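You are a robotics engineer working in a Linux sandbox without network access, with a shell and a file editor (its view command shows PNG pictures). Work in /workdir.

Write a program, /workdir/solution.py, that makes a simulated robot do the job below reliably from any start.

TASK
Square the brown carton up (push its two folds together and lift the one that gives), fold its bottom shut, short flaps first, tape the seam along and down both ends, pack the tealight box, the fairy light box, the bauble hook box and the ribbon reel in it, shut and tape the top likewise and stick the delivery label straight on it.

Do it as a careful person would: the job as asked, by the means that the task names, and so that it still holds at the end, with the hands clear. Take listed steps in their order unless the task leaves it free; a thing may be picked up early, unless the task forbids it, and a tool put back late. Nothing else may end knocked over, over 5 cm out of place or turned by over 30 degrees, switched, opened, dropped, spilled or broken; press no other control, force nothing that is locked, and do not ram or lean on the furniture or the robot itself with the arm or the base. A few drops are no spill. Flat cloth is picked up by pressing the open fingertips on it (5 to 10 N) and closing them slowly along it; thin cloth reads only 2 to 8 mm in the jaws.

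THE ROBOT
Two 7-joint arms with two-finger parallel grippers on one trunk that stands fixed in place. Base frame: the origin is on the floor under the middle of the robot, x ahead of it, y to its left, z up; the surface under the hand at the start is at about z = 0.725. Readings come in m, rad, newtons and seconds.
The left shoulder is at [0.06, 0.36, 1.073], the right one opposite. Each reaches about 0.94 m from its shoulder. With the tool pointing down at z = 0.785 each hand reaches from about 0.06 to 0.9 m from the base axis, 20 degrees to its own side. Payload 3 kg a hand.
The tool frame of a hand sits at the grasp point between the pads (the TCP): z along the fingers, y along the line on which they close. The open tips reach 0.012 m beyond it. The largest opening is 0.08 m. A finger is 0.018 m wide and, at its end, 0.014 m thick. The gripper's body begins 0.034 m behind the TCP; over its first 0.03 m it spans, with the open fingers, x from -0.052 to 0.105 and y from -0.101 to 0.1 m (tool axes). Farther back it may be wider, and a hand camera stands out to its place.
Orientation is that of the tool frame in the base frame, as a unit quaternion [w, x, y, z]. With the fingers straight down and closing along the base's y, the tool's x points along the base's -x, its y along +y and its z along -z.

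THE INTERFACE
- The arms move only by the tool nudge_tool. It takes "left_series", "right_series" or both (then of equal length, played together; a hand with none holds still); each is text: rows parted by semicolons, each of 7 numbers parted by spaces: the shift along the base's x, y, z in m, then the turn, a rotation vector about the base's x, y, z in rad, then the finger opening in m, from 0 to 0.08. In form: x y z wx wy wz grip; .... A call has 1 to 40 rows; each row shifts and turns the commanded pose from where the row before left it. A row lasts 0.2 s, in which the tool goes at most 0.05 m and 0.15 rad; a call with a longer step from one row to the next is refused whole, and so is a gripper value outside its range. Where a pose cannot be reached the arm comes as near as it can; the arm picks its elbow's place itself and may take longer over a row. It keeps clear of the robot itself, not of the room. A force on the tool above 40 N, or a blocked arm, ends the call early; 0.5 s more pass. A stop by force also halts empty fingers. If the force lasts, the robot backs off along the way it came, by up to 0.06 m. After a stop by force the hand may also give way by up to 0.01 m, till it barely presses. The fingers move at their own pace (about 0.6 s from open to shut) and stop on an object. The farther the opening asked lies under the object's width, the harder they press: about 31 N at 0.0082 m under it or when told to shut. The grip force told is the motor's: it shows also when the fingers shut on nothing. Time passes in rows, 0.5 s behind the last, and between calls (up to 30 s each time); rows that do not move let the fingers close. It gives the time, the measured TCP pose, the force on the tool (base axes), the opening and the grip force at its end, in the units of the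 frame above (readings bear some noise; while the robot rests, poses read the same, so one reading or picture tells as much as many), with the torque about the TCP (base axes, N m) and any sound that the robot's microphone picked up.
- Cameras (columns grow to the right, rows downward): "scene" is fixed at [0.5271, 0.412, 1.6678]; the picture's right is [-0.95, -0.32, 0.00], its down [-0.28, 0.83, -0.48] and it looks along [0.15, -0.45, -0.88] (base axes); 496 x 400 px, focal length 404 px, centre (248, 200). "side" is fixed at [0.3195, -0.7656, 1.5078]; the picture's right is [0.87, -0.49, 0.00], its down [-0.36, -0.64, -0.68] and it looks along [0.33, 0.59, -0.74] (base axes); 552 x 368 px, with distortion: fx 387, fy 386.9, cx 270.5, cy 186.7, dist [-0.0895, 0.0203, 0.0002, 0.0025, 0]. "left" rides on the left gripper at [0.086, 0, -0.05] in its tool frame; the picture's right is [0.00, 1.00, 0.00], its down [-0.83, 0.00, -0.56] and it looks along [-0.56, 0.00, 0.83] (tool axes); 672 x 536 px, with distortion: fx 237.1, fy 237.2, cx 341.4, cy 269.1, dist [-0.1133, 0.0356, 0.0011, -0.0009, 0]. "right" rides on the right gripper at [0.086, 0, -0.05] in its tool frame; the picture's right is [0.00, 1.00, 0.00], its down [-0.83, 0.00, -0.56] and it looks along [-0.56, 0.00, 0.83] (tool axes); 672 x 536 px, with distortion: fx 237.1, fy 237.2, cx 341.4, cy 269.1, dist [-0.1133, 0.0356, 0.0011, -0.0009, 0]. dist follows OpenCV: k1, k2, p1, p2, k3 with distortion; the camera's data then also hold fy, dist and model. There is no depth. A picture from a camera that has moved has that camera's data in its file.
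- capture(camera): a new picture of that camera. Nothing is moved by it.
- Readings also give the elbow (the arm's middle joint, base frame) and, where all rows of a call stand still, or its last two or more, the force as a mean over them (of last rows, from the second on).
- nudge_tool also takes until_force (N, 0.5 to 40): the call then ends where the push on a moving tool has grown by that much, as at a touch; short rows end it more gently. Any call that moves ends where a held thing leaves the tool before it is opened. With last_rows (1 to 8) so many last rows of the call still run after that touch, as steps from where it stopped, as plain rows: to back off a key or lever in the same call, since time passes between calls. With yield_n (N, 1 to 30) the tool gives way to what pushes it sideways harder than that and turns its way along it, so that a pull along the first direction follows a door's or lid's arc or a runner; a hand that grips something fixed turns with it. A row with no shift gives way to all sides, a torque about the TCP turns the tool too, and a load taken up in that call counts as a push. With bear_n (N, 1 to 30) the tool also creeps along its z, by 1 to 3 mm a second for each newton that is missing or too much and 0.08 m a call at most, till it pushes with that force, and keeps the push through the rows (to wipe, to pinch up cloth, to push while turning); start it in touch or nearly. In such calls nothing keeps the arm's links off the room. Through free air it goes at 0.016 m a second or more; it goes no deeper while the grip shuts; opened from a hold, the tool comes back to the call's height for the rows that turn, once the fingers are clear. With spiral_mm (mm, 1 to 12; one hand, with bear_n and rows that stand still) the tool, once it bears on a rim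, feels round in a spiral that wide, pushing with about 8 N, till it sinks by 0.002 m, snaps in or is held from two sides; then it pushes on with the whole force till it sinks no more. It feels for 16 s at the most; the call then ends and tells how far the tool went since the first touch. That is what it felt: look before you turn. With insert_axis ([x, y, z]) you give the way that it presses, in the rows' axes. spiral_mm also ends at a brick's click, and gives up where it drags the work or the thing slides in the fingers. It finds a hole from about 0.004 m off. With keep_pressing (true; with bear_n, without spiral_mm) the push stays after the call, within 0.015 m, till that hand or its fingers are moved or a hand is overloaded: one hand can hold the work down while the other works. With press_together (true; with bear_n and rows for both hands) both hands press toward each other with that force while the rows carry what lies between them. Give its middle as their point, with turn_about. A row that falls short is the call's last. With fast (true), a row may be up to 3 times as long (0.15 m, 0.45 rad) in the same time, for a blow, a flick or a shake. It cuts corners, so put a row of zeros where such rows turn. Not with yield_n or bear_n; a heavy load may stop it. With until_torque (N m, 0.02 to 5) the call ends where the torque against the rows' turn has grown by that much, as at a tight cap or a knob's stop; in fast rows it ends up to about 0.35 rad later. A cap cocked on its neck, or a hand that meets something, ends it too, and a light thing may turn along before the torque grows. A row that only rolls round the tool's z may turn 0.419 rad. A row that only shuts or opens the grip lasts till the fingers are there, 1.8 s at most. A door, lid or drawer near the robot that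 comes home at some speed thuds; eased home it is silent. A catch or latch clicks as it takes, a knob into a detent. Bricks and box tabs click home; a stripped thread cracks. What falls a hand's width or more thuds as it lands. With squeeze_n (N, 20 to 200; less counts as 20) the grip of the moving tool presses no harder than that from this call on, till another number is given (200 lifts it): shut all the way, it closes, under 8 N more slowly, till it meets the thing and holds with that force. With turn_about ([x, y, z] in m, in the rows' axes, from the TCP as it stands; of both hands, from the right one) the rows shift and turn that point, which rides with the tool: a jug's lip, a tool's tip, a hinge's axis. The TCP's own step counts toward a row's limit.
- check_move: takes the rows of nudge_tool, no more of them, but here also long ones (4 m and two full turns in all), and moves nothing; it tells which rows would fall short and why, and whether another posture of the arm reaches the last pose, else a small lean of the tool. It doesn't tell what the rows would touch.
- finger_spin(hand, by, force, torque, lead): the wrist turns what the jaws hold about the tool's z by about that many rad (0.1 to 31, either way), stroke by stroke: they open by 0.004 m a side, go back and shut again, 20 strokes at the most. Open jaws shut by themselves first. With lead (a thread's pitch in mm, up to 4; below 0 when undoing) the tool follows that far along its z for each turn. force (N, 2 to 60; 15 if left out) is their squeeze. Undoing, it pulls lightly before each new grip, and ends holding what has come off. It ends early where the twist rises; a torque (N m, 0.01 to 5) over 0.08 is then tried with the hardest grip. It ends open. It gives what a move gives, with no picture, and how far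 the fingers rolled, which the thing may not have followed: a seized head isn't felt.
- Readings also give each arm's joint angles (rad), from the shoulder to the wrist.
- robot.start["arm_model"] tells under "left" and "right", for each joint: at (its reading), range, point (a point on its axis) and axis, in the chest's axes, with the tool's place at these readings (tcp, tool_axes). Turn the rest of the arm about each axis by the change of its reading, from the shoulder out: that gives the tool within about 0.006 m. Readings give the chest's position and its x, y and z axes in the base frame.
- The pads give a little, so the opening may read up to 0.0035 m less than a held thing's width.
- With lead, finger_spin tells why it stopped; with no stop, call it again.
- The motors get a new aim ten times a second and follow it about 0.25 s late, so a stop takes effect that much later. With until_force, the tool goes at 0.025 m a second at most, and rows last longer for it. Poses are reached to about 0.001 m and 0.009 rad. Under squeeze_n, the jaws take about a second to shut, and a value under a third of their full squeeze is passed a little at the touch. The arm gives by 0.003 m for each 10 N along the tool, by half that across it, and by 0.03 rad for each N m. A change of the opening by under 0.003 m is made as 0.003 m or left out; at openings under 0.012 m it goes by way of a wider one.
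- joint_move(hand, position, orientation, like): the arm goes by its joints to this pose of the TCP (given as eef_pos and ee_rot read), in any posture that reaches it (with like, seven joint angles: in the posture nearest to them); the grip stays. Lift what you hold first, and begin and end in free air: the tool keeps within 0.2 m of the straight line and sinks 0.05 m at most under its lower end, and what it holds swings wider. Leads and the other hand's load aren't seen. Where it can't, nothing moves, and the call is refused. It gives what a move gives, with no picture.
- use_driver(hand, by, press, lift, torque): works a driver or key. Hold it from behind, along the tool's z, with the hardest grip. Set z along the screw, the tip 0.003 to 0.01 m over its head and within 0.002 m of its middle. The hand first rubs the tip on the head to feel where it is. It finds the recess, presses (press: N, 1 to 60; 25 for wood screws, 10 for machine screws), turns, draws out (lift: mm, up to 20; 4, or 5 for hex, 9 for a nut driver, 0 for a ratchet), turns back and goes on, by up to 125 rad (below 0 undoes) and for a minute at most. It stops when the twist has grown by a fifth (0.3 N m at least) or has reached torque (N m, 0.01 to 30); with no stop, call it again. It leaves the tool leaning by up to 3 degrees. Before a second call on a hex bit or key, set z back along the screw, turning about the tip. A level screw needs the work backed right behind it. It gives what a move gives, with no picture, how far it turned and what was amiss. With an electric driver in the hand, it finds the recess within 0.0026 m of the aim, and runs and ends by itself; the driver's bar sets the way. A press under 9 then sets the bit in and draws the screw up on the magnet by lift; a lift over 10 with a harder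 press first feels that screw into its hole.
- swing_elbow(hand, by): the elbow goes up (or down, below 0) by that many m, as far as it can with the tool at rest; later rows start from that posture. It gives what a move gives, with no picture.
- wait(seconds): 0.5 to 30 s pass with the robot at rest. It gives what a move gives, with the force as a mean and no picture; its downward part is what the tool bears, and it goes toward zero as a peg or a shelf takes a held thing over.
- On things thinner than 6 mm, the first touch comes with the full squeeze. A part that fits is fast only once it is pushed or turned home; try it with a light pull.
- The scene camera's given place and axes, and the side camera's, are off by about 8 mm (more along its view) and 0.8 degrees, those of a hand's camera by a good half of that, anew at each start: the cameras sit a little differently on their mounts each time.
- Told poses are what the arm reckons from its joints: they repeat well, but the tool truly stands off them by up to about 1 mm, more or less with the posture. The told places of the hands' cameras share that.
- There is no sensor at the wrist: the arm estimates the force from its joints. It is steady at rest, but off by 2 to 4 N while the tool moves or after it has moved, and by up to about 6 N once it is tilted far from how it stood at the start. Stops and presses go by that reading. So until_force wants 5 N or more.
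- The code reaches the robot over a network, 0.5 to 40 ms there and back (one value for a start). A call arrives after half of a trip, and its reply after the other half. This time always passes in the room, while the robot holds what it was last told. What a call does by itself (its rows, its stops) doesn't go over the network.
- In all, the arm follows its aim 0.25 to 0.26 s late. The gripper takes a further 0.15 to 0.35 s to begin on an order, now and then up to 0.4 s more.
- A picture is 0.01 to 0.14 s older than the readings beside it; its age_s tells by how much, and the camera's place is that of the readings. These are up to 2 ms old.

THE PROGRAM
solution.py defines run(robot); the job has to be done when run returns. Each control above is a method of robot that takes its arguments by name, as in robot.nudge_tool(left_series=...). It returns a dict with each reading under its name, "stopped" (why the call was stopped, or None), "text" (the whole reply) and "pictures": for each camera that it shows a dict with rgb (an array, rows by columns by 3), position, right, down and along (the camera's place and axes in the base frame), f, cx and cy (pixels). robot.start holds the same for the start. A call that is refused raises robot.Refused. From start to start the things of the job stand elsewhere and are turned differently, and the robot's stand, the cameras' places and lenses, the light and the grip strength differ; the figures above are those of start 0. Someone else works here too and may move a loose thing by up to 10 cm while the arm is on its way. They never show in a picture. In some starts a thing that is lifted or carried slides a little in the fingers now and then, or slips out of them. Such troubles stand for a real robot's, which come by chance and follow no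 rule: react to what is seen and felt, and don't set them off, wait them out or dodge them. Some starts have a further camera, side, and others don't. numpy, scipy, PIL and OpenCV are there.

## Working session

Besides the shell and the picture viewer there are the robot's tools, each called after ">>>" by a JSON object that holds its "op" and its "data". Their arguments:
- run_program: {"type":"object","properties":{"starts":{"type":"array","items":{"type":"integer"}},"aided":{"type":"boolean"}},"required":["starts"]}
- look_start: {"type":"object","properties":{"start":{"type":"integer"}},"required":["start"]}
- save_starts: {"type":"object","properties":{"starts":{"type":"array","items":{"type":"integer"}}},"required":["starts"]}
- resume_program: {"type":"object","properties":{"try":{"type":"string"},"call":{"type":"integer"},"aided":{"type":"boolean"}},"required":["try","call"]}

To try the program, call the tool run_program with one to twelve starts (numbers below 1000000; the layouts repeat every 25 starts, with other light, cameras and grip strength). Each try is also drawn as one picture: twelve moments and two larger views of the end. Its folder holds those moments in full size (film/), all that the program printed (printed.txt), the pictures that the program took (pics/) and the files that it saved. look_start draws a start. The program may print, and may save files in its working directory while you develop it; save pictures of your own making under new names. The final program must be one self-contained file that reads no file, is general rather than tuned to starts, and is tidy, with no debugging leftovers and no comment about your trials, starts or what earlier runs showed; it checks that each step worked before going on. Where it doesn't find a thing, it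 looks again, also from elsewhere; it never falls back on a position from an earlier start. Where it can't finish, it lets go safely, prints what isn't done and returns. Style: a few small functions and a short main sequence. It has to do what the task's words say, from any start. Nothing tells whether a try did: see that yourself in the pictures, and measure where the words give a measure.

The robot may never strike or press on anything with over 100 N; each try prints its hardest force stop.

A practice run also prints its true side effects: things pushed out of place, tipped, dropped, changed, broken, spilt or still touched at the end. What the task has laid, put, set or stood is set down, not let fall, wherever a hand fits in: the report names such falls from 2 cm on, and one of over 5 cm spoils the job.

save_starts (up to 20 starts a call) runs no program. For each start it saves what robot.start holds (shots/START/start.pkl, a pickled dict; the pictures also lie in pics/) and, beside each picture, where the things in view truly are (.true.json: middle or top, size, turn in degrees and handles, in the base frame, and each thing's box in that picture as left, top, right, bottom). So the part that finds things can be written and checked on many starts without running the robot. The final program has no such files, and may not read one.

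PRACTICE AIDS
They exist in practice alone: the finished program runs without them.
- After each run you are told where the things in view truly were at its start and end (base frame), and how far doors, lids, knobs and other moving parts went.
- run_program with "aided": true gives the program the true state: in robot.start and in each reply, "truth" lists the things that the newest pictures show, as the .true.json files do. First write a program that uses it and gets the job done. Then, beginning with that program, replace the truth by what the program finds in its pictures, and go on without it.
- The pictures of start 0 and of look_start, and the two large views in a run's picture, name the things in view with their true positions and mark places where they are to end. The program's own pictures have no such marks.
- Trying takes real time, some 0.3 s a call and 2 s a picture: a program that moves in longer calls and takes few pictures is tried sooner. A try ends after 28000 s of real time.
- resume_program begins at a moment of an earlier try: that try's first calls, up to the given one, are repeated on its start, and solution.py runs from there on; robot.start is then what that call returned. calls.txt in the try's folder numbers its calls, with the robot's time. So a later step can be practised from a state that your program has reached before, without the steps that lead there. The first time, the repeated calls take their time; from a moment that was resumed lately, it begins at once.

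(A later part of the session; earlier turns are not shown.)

>>> {"op": "run_program", "data": {"starts": [103,105,107,115,116,120,124,126,134,139]}}

```text
start 103: the program ran to its end; ended at 865 s after 464 calls; force stops 0; side effects: none; picture: runs/056_start103/film.png
truly, at the start (base frame, m): brown carton middle [0.701, -0.02, 0.727], turned -90.0 degrees; tealight box middle [0.547, 0.248, 0.743], turned 84.0 degrees; brown carton inside top [0.656, -0.02, 0.803], turned -90.0 degrees; fairy light box middle [0.773, 0.154, 0.745], turned -94.0 degrees; bauble hook box middle [0.855, 0.222, 0.737], turned -100.0 degrees; ribbon reel middle [0.708, 0.301, 0.74], turned -17.0 degrees; delivery label middle [0.801, -0.545, 0.8], turned -90.0 degrees; red tape gun middle [0.725, -0.383, 0.754], turned 5.0 degrees; brown carton back bottom flap middle [0.612, -0.17, 0.736], turned to 0.0 degrees (shut 90.0, open 0.0); brown carton back wall middle [0.701, -0.17, 0.736], turned to 178.0 degrees (shut 90.0, open 0.0); brown carton back top flap middle [0.79, -0.17, 0.736], turned to 0.0 degrees (shut 90.0, open 0.0); brown carton front bottom flap middle [0.612, -0.02, 0.727], turned to 0.0 degrees (shut 90.0, open 0.0); label feeder middle [0.827, -0.545, 0.762], turned -90.0 degrees; brown carton left bottom flap middle [0.616, 0.015, 0.733], turned to 0.0 degrees (shut 90.0, open 0.0); brown carton left wall middle [0.701, 0.015, 0.733], turned to 2.0 degrees (shut 90.0, open 0.0); brown carton front top flap middle [0.79, -0.02, 0.727], turned to 0.0 degrees (shut 90.0, open 0.0)
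truly, at the end (base frame, m): brown carton middle [0.648, -0.058, 0.777], turned -10.0 degrees; tealight box middle [0.667, -0.14, 0.749], turned 75.0 degrees; brown carton inside top [0.634, -0.133, 0.733], turned -10.0 degrees; fairy light box middle [0.605, -0.134, 0.752], turned 84.0 degrees; bauble hook box middle [0.647, -0.102, 0.781], turned -99.0 degrees; ribbon reel middle [0.634, -0.167, 0.784], turned 64.0 degrees; delivery label middle [0.801, -0.545, 0.8], turned -90.0 degrees; label feeder middle [0.827, -0.545, 0.762], turned -90.0 degrees; brown carton back top flap middle [0.632, -0.181, 0.853], turned to 49.6 degrees (shut 90.0, open 0.0); brown carton back wall middle [0.627, -0.21, 0.777], turned to 92.5 degrees (shut 90.0, open 0.0); red tape gun middle [0.926, -0.352, 0.774], turned 174.0 degrees; brown carton right top flap middle [0.71, -0.148, 0.825], turned to 88.7 degrees (shut 90.0, open 0.0)
truly, parts that move: brown carton back bottom flap turns from 90 (shut) to 0 (open) degrees: 0 at the start, -98.5 to 90.3 on the way, 90 at the end; brown carton back wall turns from 90 (shut) to 0 (open) degrees: 178 at the start, 45 to 178 on the way, 92.5 at the end; brown carton back top flap turns from 90 (shut) to 0 (open) degrees: 0 at the start, -98.2 to 90.3 on the way, 49.6 at the end; brown carton front bottom flap turns from 90 (shut) to 0 (open) degrees: 0 at the start, -99.9 to 90.3 on the way, 90 at the end; brown carton left bottom flap turns from 90 (shut) to 0 (open) degrees: 0 at the start, 0 to 104.2 on the way, 89.7 at the end; brown carton left wall turns from 90 (shut) to 0 (open) degrees: 2 at the start, 2 to 135 on the way, 87.5 at the end; brown carton front top flap turns from 90 (shut) to 0 (open) degrees: 0 at the start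, -99.5 to 90.3 on the way, 49.2 at the end; brown carton right bottom flap turns from 90 (shut) to 0 (open) degrees: -0 at the start, -0 to 104.8 on the way, 89.7 at the end
Trouble: stopped in row 4 (right hand): the held thing left the tool; the commanded pose is now the measured o
Trouble: stopped in row 4 (right hand): the held thing left the tool; the commanded pose is now the measured o
Trouble: the tape gun is not found
Trouble: the tape gun is not found
Trouble: the tape gun is not found
Trouble: the tape gun is not found
Not done tape the top

start 105: the program ran to its end; ended at 178 s after 141 calls; force stops 0; side effects: none; picture: runs/056_start105/film.png
truly, at the start (base frame, m): brown carton middle [0.699, 0.025, 0.727], turned -78.0 degrees; tealight box middle [0.911, 0.275, 0.743], turned -5.0 degrees; brown carton inside top [0.656, 0.016, 0.803], turned -78.0 degrees; fairy light box middle [0.671, 0.214, 0.745], turned 38.0 degrees; bauble hook box middle [0.881, 0.095, 0.737], turned -91.0 degrees; ribbon reel middle [0.808, 0.358, 0.74], turned 74.0 degrees; delivery label middle [0.719, -0.607, 0.8], turned -83.0 degrees; brown carton back bottom flap middle [0.645, -0.14, 0.736], turned to 0.0 degrees (shut 90.0, open 0.0); brown carton right bottom flap middle [0.656, -0.174, 0.729], turned to -0.0 degrees (shut 90.0, open 0.0); brown carton front bottom flap middle [0.612, 0.006, 0.727], turned to 0.0 degrees (shut 90.0, open 0.0); brown carton back wall middle [0.731, -0.121, 0.736], turned to 178.0 degrees (shut 90.0, open 0.0); brown carton left bottom flap middle [0.609, 0.041, 0.733], turned to 0.0 degrees (shut 90.0, open 0.0); brown carton left wall middle [0.692, 0.06, 0.733], turned to 2.0 degrees (shut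 90.0, open 0.0); brown carton back top flap middle [0.818, -0.102, 0.736], turned to 0.0 degrees (shut 90.0, open 0.0); brown carton left top flap middle [0.775, 0.078, 0.733], turned to 0.0 degrees (shut 90.0, open 0.0); red tape gun middle [0.771, -0.409, 0.754], turned 10.0 degrees
truly, at the end (base frame, m): brown carton middle [0.699, 0.025, 0.727], turned -78.0 degrees; tealight box middle [0.911, 0.275, 0.743], turned -5.0 degrees; brown carton inside top [0.656, 0.016, 0.803], turned -78.0 degrees; fairy light box middle [0.671, 0.214, 0.745], turned 38.0 degrees; bauble hook box middle [0.881, 0.095, 0.737], turned -91.0 degrees; ribbon reel middle [0.808, 0.358, 0.74], turned 74.0 degrees; delivery label middle [0.719, -0.607, 0.8], turned -83.0 degrees; label feeder middle [0.745, -0.604, 0.762], turned -83.0 degrees; red tape gun middle [0.771, -0.409, 0.754], turned 10.0 degrees; wooden gift tray middle [0.756, 0.69, 0.74], turned -90.0 degrees
truly, parts that move: brown carton back bottom flap turns from 90 (shut) to 0 (open) degrees: 0 at the start, 0 to 0 on the way, 0 at the end; brown carton right bottom flap turns from 90 (shut) to 0 (open) degrees: -0 at the start, -0 to -0 on the way, -0 at the end; brown carton front bottom flap turns from 90 (shut) to 0 (open) degrees: 0 at the start, 0 to 0 on the way, 0 at the end; brown carton back wall turns from 90 (shut) to 0 (open) degrees: 178 at the start, 178 to 178 on the way, 178 at the end; brown carton left bottom flap turns from 90 (shut) to 0 (open) degrees: 0 at the start, 0 to 0 on the way, 0 at the end; brown carton left wall turns from 90 (shut) to 0 (open) degrees: 2 at the start, 2 to 2 on the way, 2 at the end; brown carton back top flap turns from 90 (shut) to 0 (open) degrees: 0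 at the start, 0 to 0 on the way, 0 at the end; brown carton left top flap turns from 90 (shut) to 0 (open) degrees: 0 at the start, 0 to 0 on the way, 0 at the end
Trouble: the carton is not found
Trouble: the carton is not found
Trouble: the carton is not found
Trouble: the carton is not found
Trouble: the carton is not found
Not done find the things

start 107: the program ran to its end; ended at 939 s after 483 calls; force stops 0; side effects: none; picture: runs/056_start107/film.png
truly, at the start (base frame, m): brown carton middle [0.693, -0.047, 0.727], turned -70.0 degrees; tealight box middle [0.677, 0.342, 0.743], turned 114.0 degrees; brown carton inside top [0.651, -0.062, 0.803], turned -70.0 degrees; fairy light box middle [0.749, 0.154, 0.745], turned -110.0 degrees; bauble hook box middle [0.631, 0.132, 0.737], turned -94.0 degrees; ribbon reel middle [0.909, 0.226, 0.74], turned -49.0 degrees; delivery label middle [0.878, -0.595, 0.8], turned -90.0 degrees; brown carton back bottom flap middle [0.659, -0.218, 0.736], turned to 0.0 degrees (shut 90.0, open 0.0); brown carton left bottom flap middle [0.601, -0.043, 0.733], turned to 0.0 degrees (shut 90.0, open 0.0); brown carton front bottom flap middle [0.609, -0.077, 0.727], turned to 0.0 degrees (shut 90.0, open 0.0); brown carton left wall middle [0.681, -0.014, 0.733], turned to 2.0 degrees (shut 90.0, open 0.0); brown carton back wall middle [0.743, -0.188, 0.736], turned to 178.0 degrees (shut 90.0, open 0.0); brown carton left top flap middle [0.761, 0.014, 0.733], turned to 0.0 degrees (shut 90.0, open 0.0); brown carton front top flap middle [0.776, -0.017, 0.727], turned to 0.0 degrees (shut 90.0, open 0.0); brown carton back top flap middle [0.827, -0.158, 0.736], turned to 0.0 degrees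 (shut 90.0, open 0.0); red tape gun middle [0.769, -0.429, 0.754], turned -4.0 degrees
truly, at the end (base frame, m): brown carton middle [0.667, -0.052, 0.777], turned 5.0 degrees; tealight box middle [0.702, -0.125, 0.749], turned -91.0 degrees; brown carton inside top [0.673, -0.128, 0.733], turned 5.0 degrees; fairy light box middle [0.642, -0.137, 0.752], turned -80.0 degrees; bauble hook box middle [0.673, -0.092, 0.781], turned 95.0 degrees; ribbon reel middle [0.678, -0.162, 0.784], turned -113.0 degrees; delivery label middle [0.878, -0.595, 0.8], turned -90.0 degrees; red tape gun middle [0.77, -0.429, 0.754], turned -4.0 degrees; brown carton back top flap middle [0.677, -0.167, 0.828], turned to 90.1 degrees (shut 90.0, open 0.0); brown carton back wall middle [0.68, -0.205, 0.777], turned to 90.1 degrees (shut 90.0, open 0.0); label feeder middle [0.904, -0.595, 0.762], turned -90.0 degrees; brown carton left top flap middle [0.6, -0.135, 0.824], turned to 90.0 degrees (shut 90.0, open 0.0); wooden gift tray middle [0.756, 0.69, 0.74], turned -90.0 degrees
truly, parts that move: brown carton back bottom flap turns from 90 (shut) to 0 (open) degrees: 0 at the start, -99.6 to 90.3 on the way, 90 at the end; brown carton left bottom flap turns from 90 (shut) to 0 (open) degrees: 0 at the start, 0 to 103.3 on the way, 89.7 at the end; brown carton front bottom flap turns from 90 (shut) to 0 (open) degrees: 0 at the start, -98.7 to 90.3 on the way, 90 at the end; brown carton left wall turns from 90 (shut) to 0 (open) degrees: 2 at the start, 2 to 135 on the way, 89.9 at the end; brown carton back wall turns from 90 (shut) to 0 (open) degrees: 178 at the start, 45 to 178 on the way, 90.1 at the end; brown carton left top flap turns from 90 (shut) to 0 (open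) degrees: 0 at the start, -84.7 to 102.9 on the way, 90 at the end; brown carton front top flap turns from 90 (shut) to 0 (open) degrees: 0 at the start, -98.4 to 90.3 on the way, 90.3 at the end; brown carton back top flap turns from 90 (shut) to 0 (open) degrees: 0 at the start, -98.3 to 90.3 on the way, 90.1 at the end
Trouble: left hand out of reach, approached as far as the arm can: row 15 (row 15: the arm would meet the othe
Trouble: left hand out of reach, approached as far as the arm can: row 2 (row 2: the arm would meet the other 
Trouble: left hand out of reach, approached as far as the arm can: row 3 (row 3: the arm would meet the other 
Trouble: left hand out of reach, approached as far as the arm can: row 3 (row 3: the arm would meet the other 
Trouble: left hand out of reach, approached as far as the arm can: row 2 (row 2: the arm would meet the other 
Trouble: it found no way there; nothing moved
Trouble: left hand out of reach, approached as far as the arm can: row 14 (row 14: the arm would meet the othe
Not done tape the top

start 115: the program ran to its end; ended at 839 s after 385 calls; force stops 0; side effects: none; picture: runs/056_start115/film.png
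truly, at the start (base frame, m): brown carton middle [0.689, -0.057, 0.727], turned -70.0 degrees; tealight box middle [0.642, 0.266, 0.743], turned -41.0 degrees; brown carton inside top [0.647, -0.072, 0.803], turned -70.0 degrees; fairy light box middle [0.821, 0.32, 0.745], turned 35.0 degrees; bauble hook box middle [0.715, 0.142, 0.737], turned 117.0 degrees; ribbon reel middle [0.939, 0.248, 0.74], turned 80.0 degrees; delivery label middle [0.8, -0.617, 0.8], turned -117.0 degrees; brown carton back bottom flap middle [0.656, -0.228, 0.736], turned to 0.0 degrees (shut 90.0, open 0.0); brown carton back wall middle [0.739, -0.198, 0.736], turned to 178.0 degrees (shut 90.0, open 0.0); brown carton front bottom flap middle [0.605, -0.087, 0.727], turned to 0.0 degrees (shut 90.0, open 0.0); brown carton left bottom flap middle [0.597, -0.052, 0.733], turned to 0.0 degrees (shut 90.0, open 0.0); brown carton left wall middle [0.677, -0.024, 0.733], turned to 2.0 degrees (shut 90.0, open 0.0); brown carton back top flap middle [0.823, -0.168, 0.736], turned to 0.0 degrees (shut 90.0, open 0.0); brown carton front top flap middle [0.772, -0.027, 0.727], turned to 0.0 degrees (shut 90.0, open 0.0); red tape gun middle [0.754, -0.448, 0.754], turned -6.0 degrees; brown carton left top flap middle [0.757, 0.005, 0.733], turned to 0.0 degrees (shut 90.0, open 0.0)
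truly, at the end (base frame, m): brown carton middle [0.652, -0.063, 0.777], turned -8.0 degrees; tealight box middle [0.672, -0.142, 0.749], turned 78.0 degrees; brown carton inside top [0.641, -0.139, 0.733], turned -8.0 degrees; fairy light box middle [0.609, -0.14, 0.752], turned 86.0 degrees; bauble hook box middle [0.648, -0.104, 0.781], turned -97.0 degrees; ribbon reel middle [0.639, -0.172, 0.784], turned 162.0 degrees; delivery label middle [0.627, -0.107, 0.83], turned -98.0 degrees; red tape gun middle [0.76, -0.449, 0.754], turned -7.0 degrees; label feeder middle [0.823, -0.628, 0.762], turned -117.0 degrees; brown carton back top flap middle [0.637, -0.178, 0.828], turned to 90.0 degrees (shut 90.0, open 0.0); brown carton back wall middle [0.632, -0.216, 0.777], turned to 90.6 degrees (shut 90.0, open 0.0); brown carton right top flap middle [0.715, -0.15, 0.824], turned to 89.9 degrees (shut 90.0, open 0.0); brown carton left top flap middle [0.569, -0.129, 0.824], turned to 89.9 degrees (shut 90.0, open 0.0); wooden gift tray middle [0.756, 0.69, 0.74], turned -90.0 degrees
truly, parts that move: brown carton back bottom flap turns from 90 (shut) to 0 (open) degrees: 0 at the start, -99 to 90.3 on the way, 90 at the end; brown carton back wall turns from 90 (shut) to 0 (open) degrees: 178 at the start, 45 to 178 on the way, 90.6 at the end; brown carton front bottom flap turns from 90 (shut) to 0 (open) degrees: 0 at the start, -100.2 to 90.3 on the way, 90 at the end; brown carton left bottom flap turns from 90 (shut) to 0 (open) degrees: 0 at the start, 0 to 104.6 on the way, 89.7 at the end; brown carton left wall turns from 90 (shut) to 0 (open) degrees: 2 at the start, 2 to 135 on the way, 89.4 at the end; brown carton back top flap turns from 90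 (shut) to 0 (open) degrees: 0 at the start, -99.2 to 90.3 on the way, 90 at the end; brown carton front top flap turns from 90 (shut) to 0 (open) degrees: 0 at the start, -99.8 to 90.3 on the way, 90.2 at the end; brown carton left top flap turns from 90 (shut) to 0 (open) degrees: 0 at the start, -86 to 103.5 on the way, 89.9 at the end

start 116: the program ran to its end; ended at 812 s after 385 calls; force stops 0; side effects: none; picture: runs/056_start116/film.png
truly, at the start (base frame, m): brown carton middle [0.666, -0.1, 0.727], turned -74.0 degrees; tealight box middle [0.606, 0.101, 0.743], turned -28.0 degrees; brown carton inside top [0.623, -0.112, 0.803], turned -74.0 degrees; fairy light box middle [0.705, 0.231, 0.745], turned 105.0 degrees; bauble hook box middle [0.588, 0.266, 0.737], turned 30.0 degrees; ribbon reel middle [0.793, 0.113, 0.74], turned 152.0 degrees; delivery label middle [0.832, -0.663, 0.8], turned -69.0 degrees; brown carton front bottom flap middle [0.581, -0.124, 0.727], turned to 0.0 degrees (shut 90.0, open 0.0); brown carton back bottom flap middle [0.621, -0.268, 0.736], turned to 0.0 degrees (shut 90.0, open 0.0); brown carton left bottom flap middle [0.575, -0.089, 0.733], turned to 0.0 degrees (shut 90.0, open 0.0); brown carton left wall middle [0.657, -0.066, 0.733], turned to 2.0 degrees (shut 90.0, open 0.0); brown carton back wall middle [0.707, -0.244, 0.736], turned to 178.0 degrees (shut 90.0, open 0.0); brown carton left top flap middle [0.739, -0.043, 0.733], turned to 0.0 degrees (shut 90.0, open 0.0); brown carton front top flap middle [0.752, -0.076, 0.727], turned to 0.0 degrees (shut 90.0, open 0.0); brown carton back top flap middle [0.792, -0.22, 0.736], turned to 0.0 degrees (shut 90.0,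 open 0.0); red tape gun middle [0.698, -0.454, 0.754], turned 2.0 degrees
truly, at the end (base frame, m): brown carton middle [0.65, -0.063, 0.777], turned -6.0 degrees; brown carton inside top [0.642, -0.14, 0.733], turned -6.0 degrees; fairy light box middle [0.61, -0.14, 0.752], turned -91.0 degrees; bauble hook box middle [0.646, -0.102, 0.781], turned 84.0 degrees; ribbon reel middle [0.641, -0.174, 0.784], turned 157.0 degrees; delivery label middle [0.626, -0.107, 0.83], turned -97.0 degrees; red tape gun middle [0.7, -0.454, 0.754], turned 1.0 degrees; brown carton back top flap middle [0.638, -0.178, 0.828], turned to 90.0 degrees (shut 90.0, open 0.0); label feeder middle [0.856, -0.654, 0.762], turned -69.0 degrees; brown carton back wall middle [0.633, -0.216, 0.777], turned to 90.1 degrees (shut 90.0, open 0.0); wooden gift tray middle [0.706, 0.64, 0.74], turned -90.0 degrees; brown carton right top flap middle [0.715, -0.148, 0.824], turned to 89.9 degrees (shut 90.0, open 0.0); brown carton left top flap middle [0.568, -0.132, 0.824], turned to 89.9 degrees (shut 90.0, open 0.0)
truly, parts that move: brown carton front bottom flap turns from 90 (shut) to 0 (open) degrees: 0 at the start, -99.2 to 90.3 on the way, 90 at the end; brown carton back bottom flap turns from 90 (shut) to 0 (open) degrees: 0 at the start, -98.8 to 90.3 on the way, 90 at the end; brown carton left bottom flap turns from 90 (shut) to 0 (open) degrees: 0 at the start, 0 to 104.3 on the way, 89.7 at the end; brown carton left wall turns from 90 (shut) to 0 (open) degrees: 2 at the start, 2 to 135 on the way, 89.9 at the end; brown carton back wall turns from 90 (shut) to 0 (open) degrees: 178 at the start, 45 to 178 on the way, 90.1 at the end; brown carton left top flap turns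 from 90 (shut) to 0 (open) degrees: 0 at the start, -85.4 to 101.7 on the way, 89.9 at the end; brown carton front top flap turns from 90 (shut) to 0 (open) degrees: 0 at the start, -99.2 to 90.3 on the way, 90.2 at the end; brown carton back top flap turns from 90 (shut) to 0 (open) degrees: 0 at the start, -99 to 90.3 on the way, 90 at the end

start 120: the program ran to its end; ended at 887 s after 416 calls; force stops 0; side effects: none; picture: runs/056_start120/film.png
truly, at the start (base frame, m): brown carton middle [0.706, -0.155, 0.727], turned -115.0 degrees; tealight box middle [0.781, 0.068, 0.743], turned -92.0 degrees; brown carton inside top [0.665, -0.136, 0.803], turned -115.0 degrees; fairy light box middle [0.741, 0.218, 0.745], turned -150.0 degrees; bauble hook box middle [0.608, 0.073, 0.737], turned 55.0 degrees; ribbon reel middle [0.861, 0.239, 0.74], turned 118.0 degrees; delivery label middle [0.858, -0.663, 0.8], turned -94.0 degrees; brown carton back bottom flap middle [0.562, -0.254, 0.736], turned to 0.0 degrees (shut 90.0, open 0.0); brown carton back wall middle [0.643, -0.291, 0.736], turned to 178.0 degrees (shut 90.0, open 0.0); brown carton back top flap middle [0.724, -0.328, 0.736], turned to 0.0 degrees (shut 90.0, open 0.0); brown carton front bottom flap middle [0.625, -0.118, 0.727], turned to 0.0 degrees (shut 90.0, open 0.0); brown carton left bottom flap middle [0.643, -0.088, 0.733], turned to 0.0 degrees (shut 90.0, open 0.0); brown carton left wall middle [0.72, -0.123, 0.733], turned to 2.0 degrees (shut 90.0, open 0.0); red tape gun middle [0.764, -0.456, 0.754], turned -1.0 degrees; brown carton front top flap middle [0.786, -0.192, 0.727], turned to 0.0 degrees (shut 90.0, open 0.0); brown carton left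 top flap middle [0.797, -0.158, 0.733], turned to 0.0 degrees (shut 90.0, open 0.0)
truly, at the end (base frame, m): brown carton middle [0.645, -0.062, 0.777], turned -7.0 degrees; tealight box middle [0.665, -0.144, 0.749], turned 79.0 degrees; brown carton inside top [0.636, -0.139, 0.733], turned -7.0 degrees; fairy light box middle [0.604, -0.141, 0.752], turned -93.0 degrees; bauble hook box middle [0.642, -0.105, 0.781], turned 83.0 degrees; ribbon reel middle [0.633, -0.173, 0.784], turned 41.0 degrees; delivery label middle [0.625, -0.107, 0.83], turned -97.0 degrees; red tape gun middle [0.768, -0.456, 0.754], turned -1.0 degrees; brown carton back top flap middle [0.631, -0.177, 0.828], turned to 90.0 degrees (shut 90.0, open 0.0); brown carton back wall middle [0.626, -0.215, 0.777], turned to 90.1 degrees (shut 90.0, open 0.0); wooden gift tray middle [0.706, 0.64, 0.74], turned -90.0 degrees; label feeder middle [0.884, -0.665, 0.762], turned -94.0 degrees; brown carton right top flap middle [0.709, -0.148, 0.824], turned to 89.9 degrees (shut 90.0, open 0.0); brown carton left top flap middle [0.563, -0.13, 0.824], turned to 89.9 degrees (shut 90.0, open 0.0)
truly, parts that move: brown carton back bottom flap turns from 90 (shut) to 0 (open) degrees: 0 at the start, -99.7 to 90.3 on the way, 90 at the end; brown carton back wall turns from 90 (shut) to 0 (open) degrees: 178 at the start, 45 to 178 on the way, 90.1 at the end; brown carton back top flap turns from 90 (shut) to 0 (open) degrees: 0 at the start, -99.9 to 90.3 on the way, 90 at the end; brown carton front bottom flap turns from 90 (shut) to 0 (open) degrees: 0 at the start, -99.1 to 90.3 on the way, 90 at the end; brown carton left bottom flap turns from 90 (shut) to 0 (open) degrees: 0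 at the start, 0 to 105.3 on the way, 89.7 at the end; brown carton left wall turns from 90 (shut) to 0 (open) degrees: 2 at the start, 2 to 135 on the way, 89.9 at the end; brown carton front top flap turns from 90 (shut) to 0 (open) degrees: 0 at the start, -99.2 to 90.3 on the way, 90.2 at the end; brown carton left top flap turns from 90 (shut) to 0 (open) degrees: 0 at the start, -84.7 to 102.1 on the way, 89.9 at the end
Trouble: the tealight box has been moved

start 124: the program ran to its end; ended at 434 s after 225 calls; force stops 0; side effects: none; picture: runs/056_start124/film.png
truly, at the start (base frame, m): brown carton middle [0.677, -0.079, 0.727], turned -80.0 degrees; tealight box middle [0.699, 0.331, 0.743], turned -105.0 degrees; brown carton inside top [0.633, -0.087, 0.803], turned -80.0 degrees; fairy light box middle [0.841, 0.04, 0.745], turned -63.0 degrees; bauble hook box middle [0.806, 0.34, 0.737], turned -67.0 degrees; ribbon reel middle [0.788, 0.194, 0.74], turned -11.0 degrees; delivery label middle [0.821, -0.603, 0.8], turned -95.0 degrees; brown carton back bottom flap middle [0.615, -0.242, 0.736], turned to 0.0 degrees (shut 90.0, open 0.0); brown carton right bottom flap middle [0.625, -0.276, 0.729], turned to -0.0 degrees (shut 90.0, open 0.0); brown carton back wall middle [0.703, -0.227, 0.736], turned to 178.0 degrees (shut 90.0, open 0.0); brown carton front bottom flap middle [0.589, -0.095, 0.727], turned to 0.0 degrees (shut 90.0, open 0.0); brown carton left bottom flap middle [0.587, -0.059, 0.733], turned to 0.0 degrees (shut 90.0, open 0.0); brown carton back top flap middle [0.79, -0.211, 0.736], turned to 0.0 degrees (shut 90.0, open 0.0); brown carton left wall middle [0.67, -0.045, 0.733], turned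 to 2.0 degrees (shut 90.0, open 0.0); brown carton front top flap middle [0.764, -0.064, 0.727], turned to 0.0 degrees (shut 90.0, open 0.0); brown carton left top flap middle [0.754, -0.03, 0.733], turned to 0.0 degrees (shut 90.0, open 0.0)
truly, at the end (base frame, m): brown carton middle [0.652, -0.063, 0.851], turned 174.0 degrees; tealight box middle [0.699, 0.331, 0.743], turned -105.0 degrees; brown carton inside top [0.644, -0.14, 0.896], turned 174.0 degrees; fairy light box middle [0.62, 0.24, 0.745], turned -31.0 degrees; bauble hook box middle [0.806, 0.34, 0.737], turned -67.0 degrees; ribbon reel middle [0.788, 0.194, 0.74], turned -11.0 degrees; delivery label middle [0.821, -0.603, 0.8], turned -95.0 degrees; brown carton back bottom flap middle [0.633, -0.187, 0.927], turned to 48.9 degrees (shut 90.0, open 0.0); brown carton back wall middle [0.63, -0.215, 0.851], turned to 92.2 degrees (shut 90.0, open 0.0); label feeder middle [0.846, -0.605, 0.762], turned -95.0 degrees; brown carton left bottom flap middle [0.715, -0.146, 0.899], turned to 88.5 degrees (shut 90.0, open 0.0); brown carton right bottom flap middle [0.568, -0.133, 0.899], turned to 88.5 degrees (shut 90.0, open 0.0); brown carton back top flap middle [0.63, -0.214, 0.763], turned to 1.6 degrees (shut 90.0, open 0.0); brown carton left wall middle [0.752, -0.152, 0.851], turned to 87.8 degrees (shut 90.0, open 0.0); brown carton front bottom flap middle [0.649, -0.092, 0.927], turned to 49.1 degrees (shut 90.0, open 0.0); brown carton right wall middle [0.53, -0.127, 0.851], turned to 87.8 degrees (shut 90.0, open 0.0)
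truly, parts that move: brown carton back bottom flap turns from 90 (shut) to 0 (open) degrees: 0 at the start, -98.2 to 90 on the way, 48.9 at the end; brown carton right bottom flap turns from 90 (shut) to 0 (open) degrees: -0 at the start, -0 to 103.9 on the way, 88.5 at the end; brown carton back wall turns from 90 (shut) to 0 (open) degrees: 178 at the start, 45 to 178 on the way, 92.2 at the end; brown carton front bottom flap turns from 90 (shut) to 0 (open) degrees: 0 at the start, -99 to 90 on the way, 49.1 at the end; brown carton left bottom flap turns from 90 (shut) to 0 (open) degrees: 0 at the start, 0 to 104 on the way, 88.5 at the end; brown carton back top flap turns from 90 (shut) to 0 (open) degrees: 0 at the start, -0.2 to 3.8 on the way, 1.6 at the end; brown carton left wall turns from 90 (shut) to 0 (open) degrees: 2 at the start, 2 to 135 on the way, 87.8 at the end; brown carton front top flap turns from 90 (shut) to 0 (open) degrees: 0 at the start, 0 to 5.5 on the way, 1.9 at the end
Trouble: stopped in row 1 (left hand): the held thing left the tool; the commanded pose is now the measured on
Trouble: stopped in row 30 (right hand): the held thing left the tool; the commanded pose is now the measured 
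Trouble: right hand out of reach, approached as far as the arm can: row 6 (row 6: the arm is stretched; short 
Trouble: right hand out of reach, approached as far as the arm can: row 6 (row 6: the arm is stretched; short 
Trouble: right hand out of reach, approached as far as the arm can: row 6 (row 6: the arm is stretched; short 
Trouble: right hand out of reach, approached as far as the arm can: row 6 (row 6: the arm is stretched; short 
Not done tape the bottom

start 126: the program ran to its end; ended at 818 s after 385 calls; force stops 0; side effects: none; picture: runs/056_start126/film.png
truly, at the start (base frame, m): brown carton middle [0.718, -0.006, 0.727], turned -88.0 degrees; tealight box middle [0.834, 0.184, 0.743], turned -91.0 degrees; brown carton inside top [0.673, -0.008, 0.803], turned -88.0 degrees; fairy light box middle [0.683, 0.291, 0.745], turned -162.0 degrees; bauble hook box middle [0.808, 0.359, 0.737], turned 52.0 degrees; ribbon reel middle [0.701, 0.181, 0.74], turned 64.0 degrees; delivery label middle [0.742, -0.628, 0.8], turned -107.0 degrees; brown carton back bottom flap middle [0.633, -0.159, 0.736], turned to 0.0 degrees (shut 90.0, open 0.0); brown carton back wall middle [0.722, -0.156, 0.736], turned to 178.0 degrees (shut 90.0, open 0.0); brown carton front bottom flap middle [0.629, -0.009, 0.727], turned to 0.0 degrees (shut 90.0, open 0.0); brown carton left bottom flap middle [0.632, 0.026, 0.733], turned to 0.0 degrees (shut 90.0, open 0.0); brown carton back top flap middle [0.811, -0.154, 0.736], turned to 0.0 degrees (shut 90.0, open 0.0); red tape gun middle [0.758, -0.41, 0.754], turned 9.0 degrees; brown carton left wall middle [0.717, 0.029, 0.733], turned to 2.0 degrees (shut 90.0, open 0.0); brown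 carton front top flap middle [0.806, -0.004, 0.727], turned to 0.0 degrees (shut 90.0, open 0.0); wooden gift tray middle [0.706, 0.69, 0.74], turned -90.0 degrees
truly, at the end (base frame, m): brown carton middle [0.653, -0.061, 0.777], turned -9.0 degrees; tealight box middle [0.668, -0.142, 0.749], turned 76.0 degrees; brown carton inside top [0.641, -0.137, 0.733], turned -9.0 degrees; fairy light box middle [0.611, -0.135, 0.752], turned -95.0 degrees; bauble hook box middle [0.652, -0.101, 0.781], turned 82.0 degrees; ribbon reel middle [0.64, -0.171, 0.784], turned 145.0 degrees; delivery label middle [0.627, -0.105, 0.83], turned -100.0 degrees; label feeder middle [0.767, -0.636, 0.762], turned -107.0 degrees; red tape gun middle [0.765, -0.408, 0.754], turned 8.0 degrees; brown carton back top flap middle [0.637, -0.175, 0.828], turned to 90.0 degrees (shut 90.0, open 0.0); brown carton back wall middle [0.631, -0.213, 0.777], turned to 91.2 degrees (shut 90.0, open 0.0); brown carton right top flap middle [0.715, -0.15, 0.824], turned to 89.9 degrees (shut 90.0, open 0.0); wooden gift tray middle [0.706, 0.69, 0.74], turned -90.0 degrees; brown carton left top flap middle [0.57, -0.124, 0.824], turned to 89.9 degrees (shut 90.0, open 0.0)
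truly, parts that move: brown carton back bottom flap turns from 90 (shut) to 0 (open) degrees: 0 at the start, -98.7 to 90.3 on the way, 90 at the end; brown carton back wall turns from 90 (shut) to 0 (open) degrees: 178 at the start, 45 to 178 on the way, 91.2 at the end; brown carton front bottom flap turns from 90 (shut) to 0 (open) degrees: 0 at the start, -99.1 to 90.3 on the way, 90 at the end; brown carton left bottom flap turns from 90 (shut) to 0 (open) degrees: 0 at the start, 0 to 104 on the way, 89.7 at the end; brown carton back top flap turns from 90 (shut) to 0 (open) degrees: 0 at the start, -98.7 to 90.3 on the way, 90 at the end; brown carton left wall turns from 90 (shut) to 0 (open) degrees: 2 at the start, 2 to 135 on the way, 88.8 at the end; brown carton front top flap turns from 90 (shut) to 0 (open) degrees: 0 at the start, -99.7 to 90.3 on the way, 90.2 at the end; brown carton right bottom flap turns from 90 (shut) to 0 (open) degrees: -0 at the start, -0 to 104.3 on the way, 89.7 at the end

start 134: the program ran to its end; ended at 419 s after 222 calls; force stops 0; side effects: none; picture: runs/056_start134/film.png
truly, at the start (base frame, m): brown carton middle [0.701, -0.12, 0.727], turned -90.0 degrees; tealight box middle [0.596, 0.233, 0.743], turned -2.0 degrees; brown carton inside top [0.656, -0.12, 0.803], turned -90.0 degrees; fairy light box middle [0.793, 0.208, 0.745], turned -32.0 degrees; bauble hook box middle [0.687, 0.152, 0.737], turned -144.0 degrees; ribbon reel middle [0.883, -0.035, 0.74], turned -20.0 degrees; delivery label middle [0.801, -0.645, 0.8], turned -90.0 degrees; brown carton back bottom flap middle [0.612, -0.27, 0.736], turned to 0.0 degrees (shut 90.0, open 0.0); brown carton right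 bottom flap middle [0.616, -0.305, 0.729], turned to -0.0 degrees (shut 90.0, open 0.0); brown carton back wall middle [0.701, -0.27, 0.736], turned to 178.0 degrees (shut 90.0, open 0.0); brown carton right wall middle [0.701, -0.305, 0.729], turned to 2.0 degrees (shut 90.0, open 0.0); brown carton front bottom flap middle [0.612, -0.12, 0.727], turned to 0.0 degrees (shut 90.0, open 0.0); brown carton left bottom flap middle [0.616, -0.085, 0.733], turned to 0.0 degrees (shut 90.0, open 0.0); brown carton back top flap middle [0.79, -0.27, 0.736], turned to 0.0 degrees (shut 90.0, open 0.0); brown carton left wall middle [0.701, -0.085, 0.733], turned to 2.0 degrees (shut 90.0, open 0.0); red tape gun middle [0.725, -0.483, 0.754], turned 5.0 degrees
truly, at the end (base frame, m): brown carton middle [0.656, -0.063, 0.851], turned 173.0 degrees; tealight box middle [0.596, 0.233, 0.743], turned -2.0 degrees; brown carton inside top [0.647, -0.139, 0.896], turned 173.0 degrees; fairy light box middle [0.793, 0.208, 0.745], turned -32.0 degrees; bauble hook box middle [0.687, 0.152, 0.737], turned -144.0 degrees; ribbon reel middle [0.599, 0.141, 0.74], turned -20.0 degrees; delivery label middle [0.801, -0.645, 0.8], turned -90.0 degrees; brown carton back bottom flap middle [0.64, -0.187, 0.928], turned to 47.6 degrees (shut 90.0, open 0.0); brown carton back wall middle [0.637, -0.215, 0.851], turned to 90.4 degrees (shut 90.0, open 0.0); label feeder middle [0.827, -0.645, 0.762], turned -90.0 degrees; brown carton left bottom flap middle [0.72, -0.147, 0.9], turned to 87.1 degrees (shut 90.0, open 0.0); wooden gift tray middle [0.706, 0.64, 0.74], turned -90.0 degrees; brown carton right bottom flap middle [0.573, -0.13, 0.9], turned to 87.0 degrees (shut 90.0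, open 0.0); brown carton back top flap middle [0.637, -0.214, 0.763], turned to 1.5 degrees (shut 90.0, open 0.0); brown carton left wall middle [0.758, -0.152, 0.851], turned to 89.6 degrees (shut 90.0, open 0.0); brown carton front bottom flap middle [0.653, -0.091, 0.927], turned to 48.6 degrees (shut 90.0, open 0.0)
truly, parts that move: brown carton back bottom flap turns from 90 (shut) to 0 (open) degrees: 0 at the start, -98.9 to 89.7 on the way, 47.6 at the end; brown carton right bottom flap turns from 90 (shut) to 0 (open) degrees: -0 at the start, -0 to 104.2 on the way, 87 at the end; brown carton back wall turns from 90 (shut) to 0 (open) degrees: 178 at the start, 45 to 178 on the way, 90.4 at the end; brown carton right wall turns from 90 (shut) to 0 (open) degrees: 2 at the start, 2 to 135 on the way, 89.6 at the end; brown carton front bottom flap turns from 90 (shut) to 0 (open) degrees: 0 at the start, -98.7 to 90 on the way, 48.6 at the end; brown carton left bottom flap turns from 90 (shut) to 0 (open) degrees: 0 at the start, 0 to 104.1 on the way, 87.1 at the end; brown carton back top flap turns from 90 (shut) to 0 (open) degrees: 0 at the start, 0 to 2.3 on the way, 1.5 at the end; brown carton left wall turns from 90 (shut) to 0 (open) degrees: 2 at the start, 2 to 135 on the way, 89.6 at the end
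Trouble: stopped in row 27 (right hand): the held thing left the tool; the commanded pose is now the measured 
Trouble: the tape gun is not found
Trouble: the tape gun is not found
Trouble: the tape gun is not found
Trouble: the tape gun is not found
Not done tape the bottom

start 139: the program ran to its end; ended at 847 s after 401 calls; force stops 0; side effects: none; picture: runs/056_start139/film.png
truly, at the start (base frame, m): brown carton middle [0.68, -0.015, 0.727], turned -92.0 degrees; tealight box middle [0.601, 0.18, 0.743], turned 62.0 degrees; brown carton inside top [0.636, -0.013, 0.803], turned -92.0 degrees; fairy light box middle [0.87, 0.187, 0.745], turned 168.0 degrees; bauble hook box middle [0.864, 0.006, 0.737], turned 7.0 degrees; ribbon reel middle [0.748, 0.189, 0.74], turned 165.0 degrees; delivery label middle [0.909, -0.592, 0.8], turned -87.0 degrees; brown carton right bottom flap middle [0.589, -0.197, 0.729], turned to -0.0 degrees (shut 90.0, open 0.0); brown carton back bottom flap middle [0.586, -0.161, 0.736], turned to 0.0 degrees (shut 90.0, open 0.0); brown carton left bottom flap middle [0.596, 0.023, 0.733], turned to 0.0 degrees (shut 90.0, open 0.0); brown carton front bottom flap middle [0.591, -0.012, 0.727], turned to 0.0 degrees (shut 90.0, open 0.0); brown carton right wall middle [0.674, -0.2, 0.729], turned to 2.0 degrees (shut 90.0, open 0.0); brown carton back wall middle [0.675, -0.165, 0.736], turned to 178.0 degrees (shut 90.0, open 0.0); brown carton left wall middle [0.681, 0.02, 0.733], turned to 2.0 degrees (shut 90.0, open 0.0); brown carton back top flap middle [0.764, -0.168, 0.736], turned to 0.0 degrees (shut 90.0, open 0.0); brown carton left top flap middle [0.766, 0.017, 0.733], turned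 to 0.0 degrees (shut 90.0, open 0.0)
truly, at the end (base frame, m): brown carton middle [0.648, -0.058, 0.777], turned -9.0 degrees; tealight box middle [0.666, -0.139, 0.749], turned 76.0 degrees; brown carton inside top [0.636, -0.133, 0.733], turned -9.0 degrees; fairy light box middle [0.604, -0.134, 0.752], turned -96.0 degrees; bauble hook box middle [0.646, -0.098, 0.781], turned 82.0 degrees; ribbon reel middle [0.633, -0.167, 0.784], turned -114.0 degrees; delivery label middle [0.623, -0.101, 0.83], turned -100.0 degrees; red tape gun middle [0.829, -0.439, 0.754], turned 1.0 degrees; brown carton back top flap middle [0.632, -0.172, 0.828], turned to 90.0 degrees (shut 90.0, open 0.0); brown carton back wall middle [0.625, -0.21, 0.777], turned to 90.9 degrees (shut 90.0, open 0.0); brown carton right top flap middle [0.709, -0.146, 0.824], turned to 89.9 degrees (shut 90.0, open 0.0); label feeder middle [0.935, -0.591, 0.762], turned -87.0 degrees; wooden gift tray middle [0.706, 0.69, 0.74], turned -90.0 degrees
truly, parts that move: brown carton right bottom flap turns from 90 (shut) to 0 (open) degrees: -0 at the start, -0 to 104.6 on the way, 89.7 at the end; brown carton back bottom flap turns from 90 (shut) to 0 (open) degrees: 0 at the start, -99.2 to 90.3 on the way, 90 at the end; brown carton left bottom flap turns from 90 (shut) to 0 (open) degrees: 0 at the start, 0 to 104.8 on the way, 89.7 at the end; brown carton front bottom flap turns from 90 (shut) to 0 (open) degrees: 0 at the start, -99.4 to 90.3 on the way, 90 at the end; brown carton right wall turns from 90 (shut) to 0 (open) degrees: 2 at the start, 2 to 135 on the way, 89.1 at the end; brown carton back wall turns from 90 (shut) to 0 (open) degrees: 178 at the start, 45 to 178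 on the way, 90.9 at the end; brown carton left wall turns from 90 (shut) to 0 (open) degrees: 2 at the start, 2 to 135 on the way, 89.1 at the end; brown carton back top flap turns from 90 (shut) to 0 (open) degrees: 0 at the start, -99.5 to 90.3 on the way, 90 at the end
```

```bash
cd /workdir; for s in 103 124 134; do echo "#### $s"; grep -n -B7 -A1 "left the tool" runs/056_start$s/log.txt | cut -c1-170; grep "sight tape gun [0-9][0-9]* " runs/056_start$s/log.txt | tail -n 4; done; echo; head -24 runs/056_start105/log.txt | cut -c1-120
```

```text
#### 103
54-   hold [-0.8  0.   4. ]
55-   A down [ 0.2 -2.1  8.1]
56-   sight carton 2 1.57 [ 0.6458 -0.1401 -6.7391] [ 2. 89. 89. 51. 51.]
57-== 4 tape the bottom call 119 t=263.0
58-   sight tape gun 1 1.77 [ 0.7629 -0.3755  4.4389] 
59-   sight tape gun 1 1.79 [ 0.763  -0.3757  4.4401] 
60-   gun 0.0221 24.8
61:Trouble: stopped in row 4 (right hand): the held thing left the tool; the commanded pose is now the measured one
62-   ['attempt:1507', 'tape:1184', 'take_gun:1095', 'shift:183', 'move:179', 'require:33'] 274.7
--
150-   sight carton 2 1.6 [  0.6386  -0.1354 -10.2348] [-3. 89. 89. 51. 52.]
151-== 12 tape the top call 335 t=683.3
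152-   sight tape gun 1 1.75 [ 0.7659 -0.3752  3.8897] 
153-   sight tape gun 1 1.74 [ 0.7648 -0.3751  4.0586] 
154-   gun 0.0221 25.0
155-   sight carton 1 1.66 [  0.6397  -0.1347 -10.6157] [-2. 89. 89. 50. 50.]
156-   pressed [-4.6  1.7 21.2]
157:Trouble: stopped in row 4 (right hand): the held thing left the tool; the commanded pose is now the measured one
158-   ['attempt:1507', 'tape:1185', 'run_tape:1145', 'move:179', 'require:33'] 713.5
   sight tape gun 8 0.33 [  0.9826  -0.3452 155.2222] 
   sight tape gun 14 0.32 [  0.9844  -0.3523 155.9912] 
   sight tape gun 8 0.31 [   0.9935   -0.3522 -193.9737] 
   sight tape gun 14 0.33 [  0.9897  -0.3553 154.3115] 
#### 124
17-   sight carton 1 1.6 [ 0.6893 -0.1541 10.1127] [0. 0. 0. 0. 0.]
18-   sight carton 1 1.49 [ 0.643  -0.1502 -4.1127] [0. 0. 0. 0. 0.]
19-   room 0.034 [ 0.641 -0.15  -4.   ] [ 0.643 -0.15  -4.113] 0.032
20-   bring fairy light box ('left', array([-20., -10.,   0., -62.])) [  0.62         0.24       -82.45039277]
21-   sight fairy light box 1 1.87 [  0.8422   0.0395 -62.6045] 
22-   sight fairy light box 1 1.4 [  0.8425   0.0389 -62.7258] 
23-   picked fairy light box 0.0504 0.05
24:Trouble: stopped in row 1 (left hand): the held thing left the tool; the commanded pose is now the measured one
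25-   ['attempt:1507', 'square_up:902', 'fetch_goods:1320', 'move_aside:1309', 'set_down:1276', 'travel:199', 'move:179', 'require:33'] 48.4
--
64-   hold [0.2 0.7 2.3]
65-   A down [ 0.2 -0.2  7. ]
66-   sight carton 2 1.55 [ 0.6412 -0.1397 -6.4159] [ 1. 89. 89. 51. 50.]
67-== 4 tape the bottom call 134 t=286.1
68-   sight tape gun 1 1.76 [ 0.8724 -0.4277  3.313 ] 
69-   sight tape gun 1 1.89 [ 0.8739 -0.4274  3.2445] 
70-   gun 0.022 41.3
71:Trouble: stopped in row 30 (right hand): the held thing left the tool; the commanded pose is now the measured one
72-   ['attempt:1507', 'tape:1185', 'run_tape:1138', 'move:179', 'require:33'] 305.0
   sight tape gun 8 1.66 [  0.8916  -0.3097 159.1012] 
   sight tape gun 8 1.64 [  0.8906  -0.3096 159.0926] 
   sight tape gun 8 1.65 [  0.8905  -0.3095 159.2303] 
   sight tape gun 8 1.66 [  0.8906  -0.3095 159.1461] 
#### 134
49-   hold [-0.7 -0.2  4. ]
50-   A down [0.  0.5 9.1]
51-   sight carton 2 1.62 [ 0.647  -0.1398 -6.987 ] [-0. 89. 89. 51. 50.]
52-== 4 tape the bottom call 108 t=250.4
53-   sight tape gun 1 1.76 [ 0.7591 -0.4726  4.9414] 
54-   sight tape gun 1 1.79 [ 0.758  -0.4723  4.9552] 
55-   gun 0.022 20.4
56:Trouble: stopped in row 27 (right hand): the held thing left the tool; the commanded pose is now the measured one
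57-   ['attempt:1507', 'tape:1185', 'run_tape:1138', 'move:179', 'require:33'] 269.0
   sight tape gun 8 0.69 [  0.9621  -0.4503 -88.4252] 
   sight tape gun 14 0.71 [  0.961   -0.4509 -88.5932] 
   sight tape gun 8 0.67 [  0.9633  -0.4523 -87.901 ] 
   sight tape gun 14 0.73 [  0.9599  -0.4507 -85.8977] 

== 0 find the things call 0 t=0.0
   sight carton 8 0 True [0. 0. 0. 0. 0.]
   sight tape gun 8 1.39 [ 0.8051 -0.3942 10.4861] 
   sight label 8 1.2 [ 0.7198 -0.6095  8.6211] 
   sight tealight box 8 1.48 [ 0.9091  0.2737 -5.5966] 
   sight fairy light box 8 1.38 [ 0.6712  0.2162 37.7238] 
   sight ribbon reel 8 1.29 [ 0.8092  0.3596 -0.5   ] 
   sight carton 8 0 True [0. 0. 0. 0. 0.]
   sight tape gun 8 1.77 [ 0.8046 -0.3945 10.3722] 
   sight label 8 1.83 [ 0.7204 -0.6078  6.9076] 
   sight tealight box 8 1.82 [ 0.9107  0.2765 -5.0603] 
   sight fairy light box 8 1.67 [ 0.6704  0.2158 38.296 ] 
   sight ribbon reel 8 1.39 [ 0.8073  0.3607 -0.5   ] 
   sight bauble hook box 8 1.87 [  0.8809   0.097  -90.2541] 
   sight carton 14 0 True [0. 0. 0. 0. 0.]
   sight carton 14 0 True [15.  0.  0.  0.  0.]
   sight carton 14 0 True [0. 0. 0. 0. 0.]
The carton is not to be seen on the table.
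Trouble: the carton is not found
   ['attempt:1507', 'survey:768', 'require:33'] 29.6
   sight carton 8 0 True [0. 0. 0. 0. 0.]
   sight carton 8 0 True [15.  0.  0.  0.  0.]
   sight carton 8 0 True [0. 0. 0. 0. 0.]
   sight tape gun 8 1.76 [ 0.8049 -0.395  10.1224] 
```

```bash
cd /workdir; grep -A40 "== 12" runs/056_start107/log.txt | grep -v "sight" | cut -c1-260; grep -H "taped\|gun back\|  gun 0\|skew" runs/056*/log.txt | cut -c10-120
```

```text
== 12 tape the top call 337 t=690.9
   gun 0.0219 44.8
   pressed [-3.   3.3 19.6]
   roll [ 0.11  0.   10.  ] [ 5.6 -1.9 -1.2] -1.34 0.0222 heard: rip, rip
   roll [ 0.074  0.008 -4.   ] [-0.2 -1.1  9.7] 0.06 0.0219 heard: rip, rip
   steady [-4.6  3.  17.2]
   roll [-0.106  0.008 -6.   ] [ 0.2 -1.3 14.3] -0.08 0.0219 heard: rip, rip, rip, rip
   roll [ -0.126   0.001 -62.   ] [-3.  -2.8 -1.5] 0.2 0.0219 
   roll [ -0.112  -0.033 -62.   ] [-19.4  -0.1  17.5] -1.45 0.0246 
   roll [ -0.122  -0.044 -30.   ] [-1.1 -1.7 -0.8] 0.13 0.0221 
   roll [ -0.164  -0.044 -30.   ] [-1.1 -1.6 -1.1] 0.23 0.0221 heard: snap
   roll [ -0.174   0.02  -20.   ] [-1.9 -0.1 -2. ] 0.17 0.0219 
   gun back 0.0219 [ 0.1 -2.9 -0.7] 
Trouble: left hand out of reach, approached as far as the arm can: row 3 (row 3: the arm would meet the other arm; short by 0.012 m and 0.0 rad)
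   ['attempt:1507', 'tape:1187', 'is_taped:1172', 'inspect_carton:789', 'approach:776', 'travel:199', 'move:179', 'require:33'] 802.3
Trouble: left hand out of reach, approached as far as the arm can: row 3 (row 3: the arm would meet the other arm; short by 0.021 m and 0.0 rad)
   ['attempt:1507', 'tape:1182', 'is_taped:1172', 'inspect_carton:789', 'approach:776', 'travel:199', 'move:179', 'require:33'] 842.3
Trouble: left hand out of reach, approached as far as the arm can: row 2 (row 2: the arm would meet the other arm; short by 0.012 m and 0.0 rad)
   ['attempt:1507', 'tape:1182', 'is_taped:1172', 'inspect_carton:789', 'approach:776', 'travel:199', 'move:179', 'require:33'] 882.6
   untangle left [0.63, 0.377, 0.295, 1.688, -0.119, 1.098, 1.052]
Trouble: it found no way there; nothing moved
   ['attempt:1502', 'withdraw:1494', 'park:731', 'untangle:215', 'f:1535', 'call:67', '_answer:53'] 889.8
   untangle left [0.579, 0.367, 0.356, 1.656, -0.134, 1.148, 1.061]
start103/log.txt:   gun 0.0221 24.8
start103/log.txt:   gun 0.0221 24.9
start103/log.txt:   gun back 0.0221 [-0.2  1.2 -0.9] 
start103/log.txt:   taped [1. 1. 1.] [60, 62]
start103/log.txt:   gun 0.0221 25.0
start107/log.txt:   gun 0.0219 45.1
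start107/log.txt:   gun back 0.0219 [-0.8 -1.3 -3. ] 
start107/log.txt:   ['attempt:1507', 'tape:1187', 'is_taped:1170', 'travel:199', 'move:179', 'require:33'] 327.
start107/log.txt:   ['attempt:1507', 'tape:1182', 'is_taped:1172', 'inspect_carton:789', 'approach:776', 'trave
start107/log.txt:   taped [1. 1. 1.] [61, 63]
start107/log.txt:   gun 0.0219 44.8
start107/log.txt:   gun back 0.0219 [ 0.1 -2.9 -0.7] 
start107/log.txt:   ['attempt:1507', 'tape:1187', 'is_taped:1172', 'inspect_carton:789', 'approach:776', 'trave
start107/log.txt:   ['attempt:1507', 'tape:1182', 'is_taped:1172', 'inspect_carton:789', 'approach:776', 'trave
start107/log.txt:   ['attempt:1507', 'tape:1182', 'is_taped:1172', 'inspect_carton:789', 'approach:776', 'trave
start107/log.txt:   ['attempt:1507', 'tape:1182', 'is_taped:1170', 'travel:199', 'move:179', 'require:33'] 925.
start115/log.txt:   gun 0.022 25.8
start115/log.txt:   gun back 0.022 [ 0.   0.1 -1.8] 
start115/log.txt:   taped [1. 1. 1.] [61, 62]
start115/log.txt:   gun 0.022 25.7
start115/log.txt:   gun back 0.022 [ 0.1 -0.3 -3.8] 
start115/log.txt:   taped [1. 1. 1.] [80, 80]
start115/log.txt:   label skew -0.13771641383493005
start116/log.txt:   gun 0.022 35.7
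start116/log.txt:   gun back 0.022 [-1.4 -1.2 -3.4] 
start116/log.txt:   taped [1. 1. 1.] [62, 62]
start116/log.txt:   gun 0.022 35.8
start116/log.txt:   gun back 0.022 [-2.  -1.  -3.3] 
start116/log.txt:   taped [1. 1. 1.] [80, 80]
start116/log.txt:   label skew -0.07092047445645733
start120/log.txt:   gun 0.0219 31.4
start120/log.txt:   gun back 0.0219 [-0.5 -0.1 -1.5] 
start120/log.txt:   taped [1. 1. 1.] [61, 63]
start120/log.txt:   gun 0.0219 31.3
start120/log.txt:   gun back 0.0219 [2.2 1.6 0. ] 
start120/log.txt:   taped [1. 1. 1.] [80, 80]
start120/log.txt:   label skew -0.22690533179405747
start124/log.txt:   gun 0.022 41.3
start126/log.txt:   gun 0.0218 26.0
start126/log.txt:   gun back 0.0221 [ 0.4 -0.1  0.7] heard: snap
start126/log.txt:   taped [1. 1. 1.] [61, 64]
start126/log.txt:   gun 0.0221 26.3
start126/log.txt:   gun back 0.0221 [ 1.  -0.8 -2.9] 
start126/log.txt:   taped [1. 1. 1.] [80, 80]
start126/log.txt:   label skew -0.2513997132795751
start134/log.txt:   gun 0.022 20.4
start139/log.txt:   gun 0.022 22.7
start139/log.txt:   gun back 0.022 [-0.5 -1.6 -2.1] heard: snap
start139/log.txt:   taped [1. 1. 1.] [59, 62]
start139/log.txt:   gun 0.022 23.2
start139/log.txt:   gun back 0.022 [-0.5 -0.9 -2.3] 
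start139/log.txt:   taped [1. 1. 1.] [80, 80]
start139/log.txt:   label skew -0.14807774608872393
```

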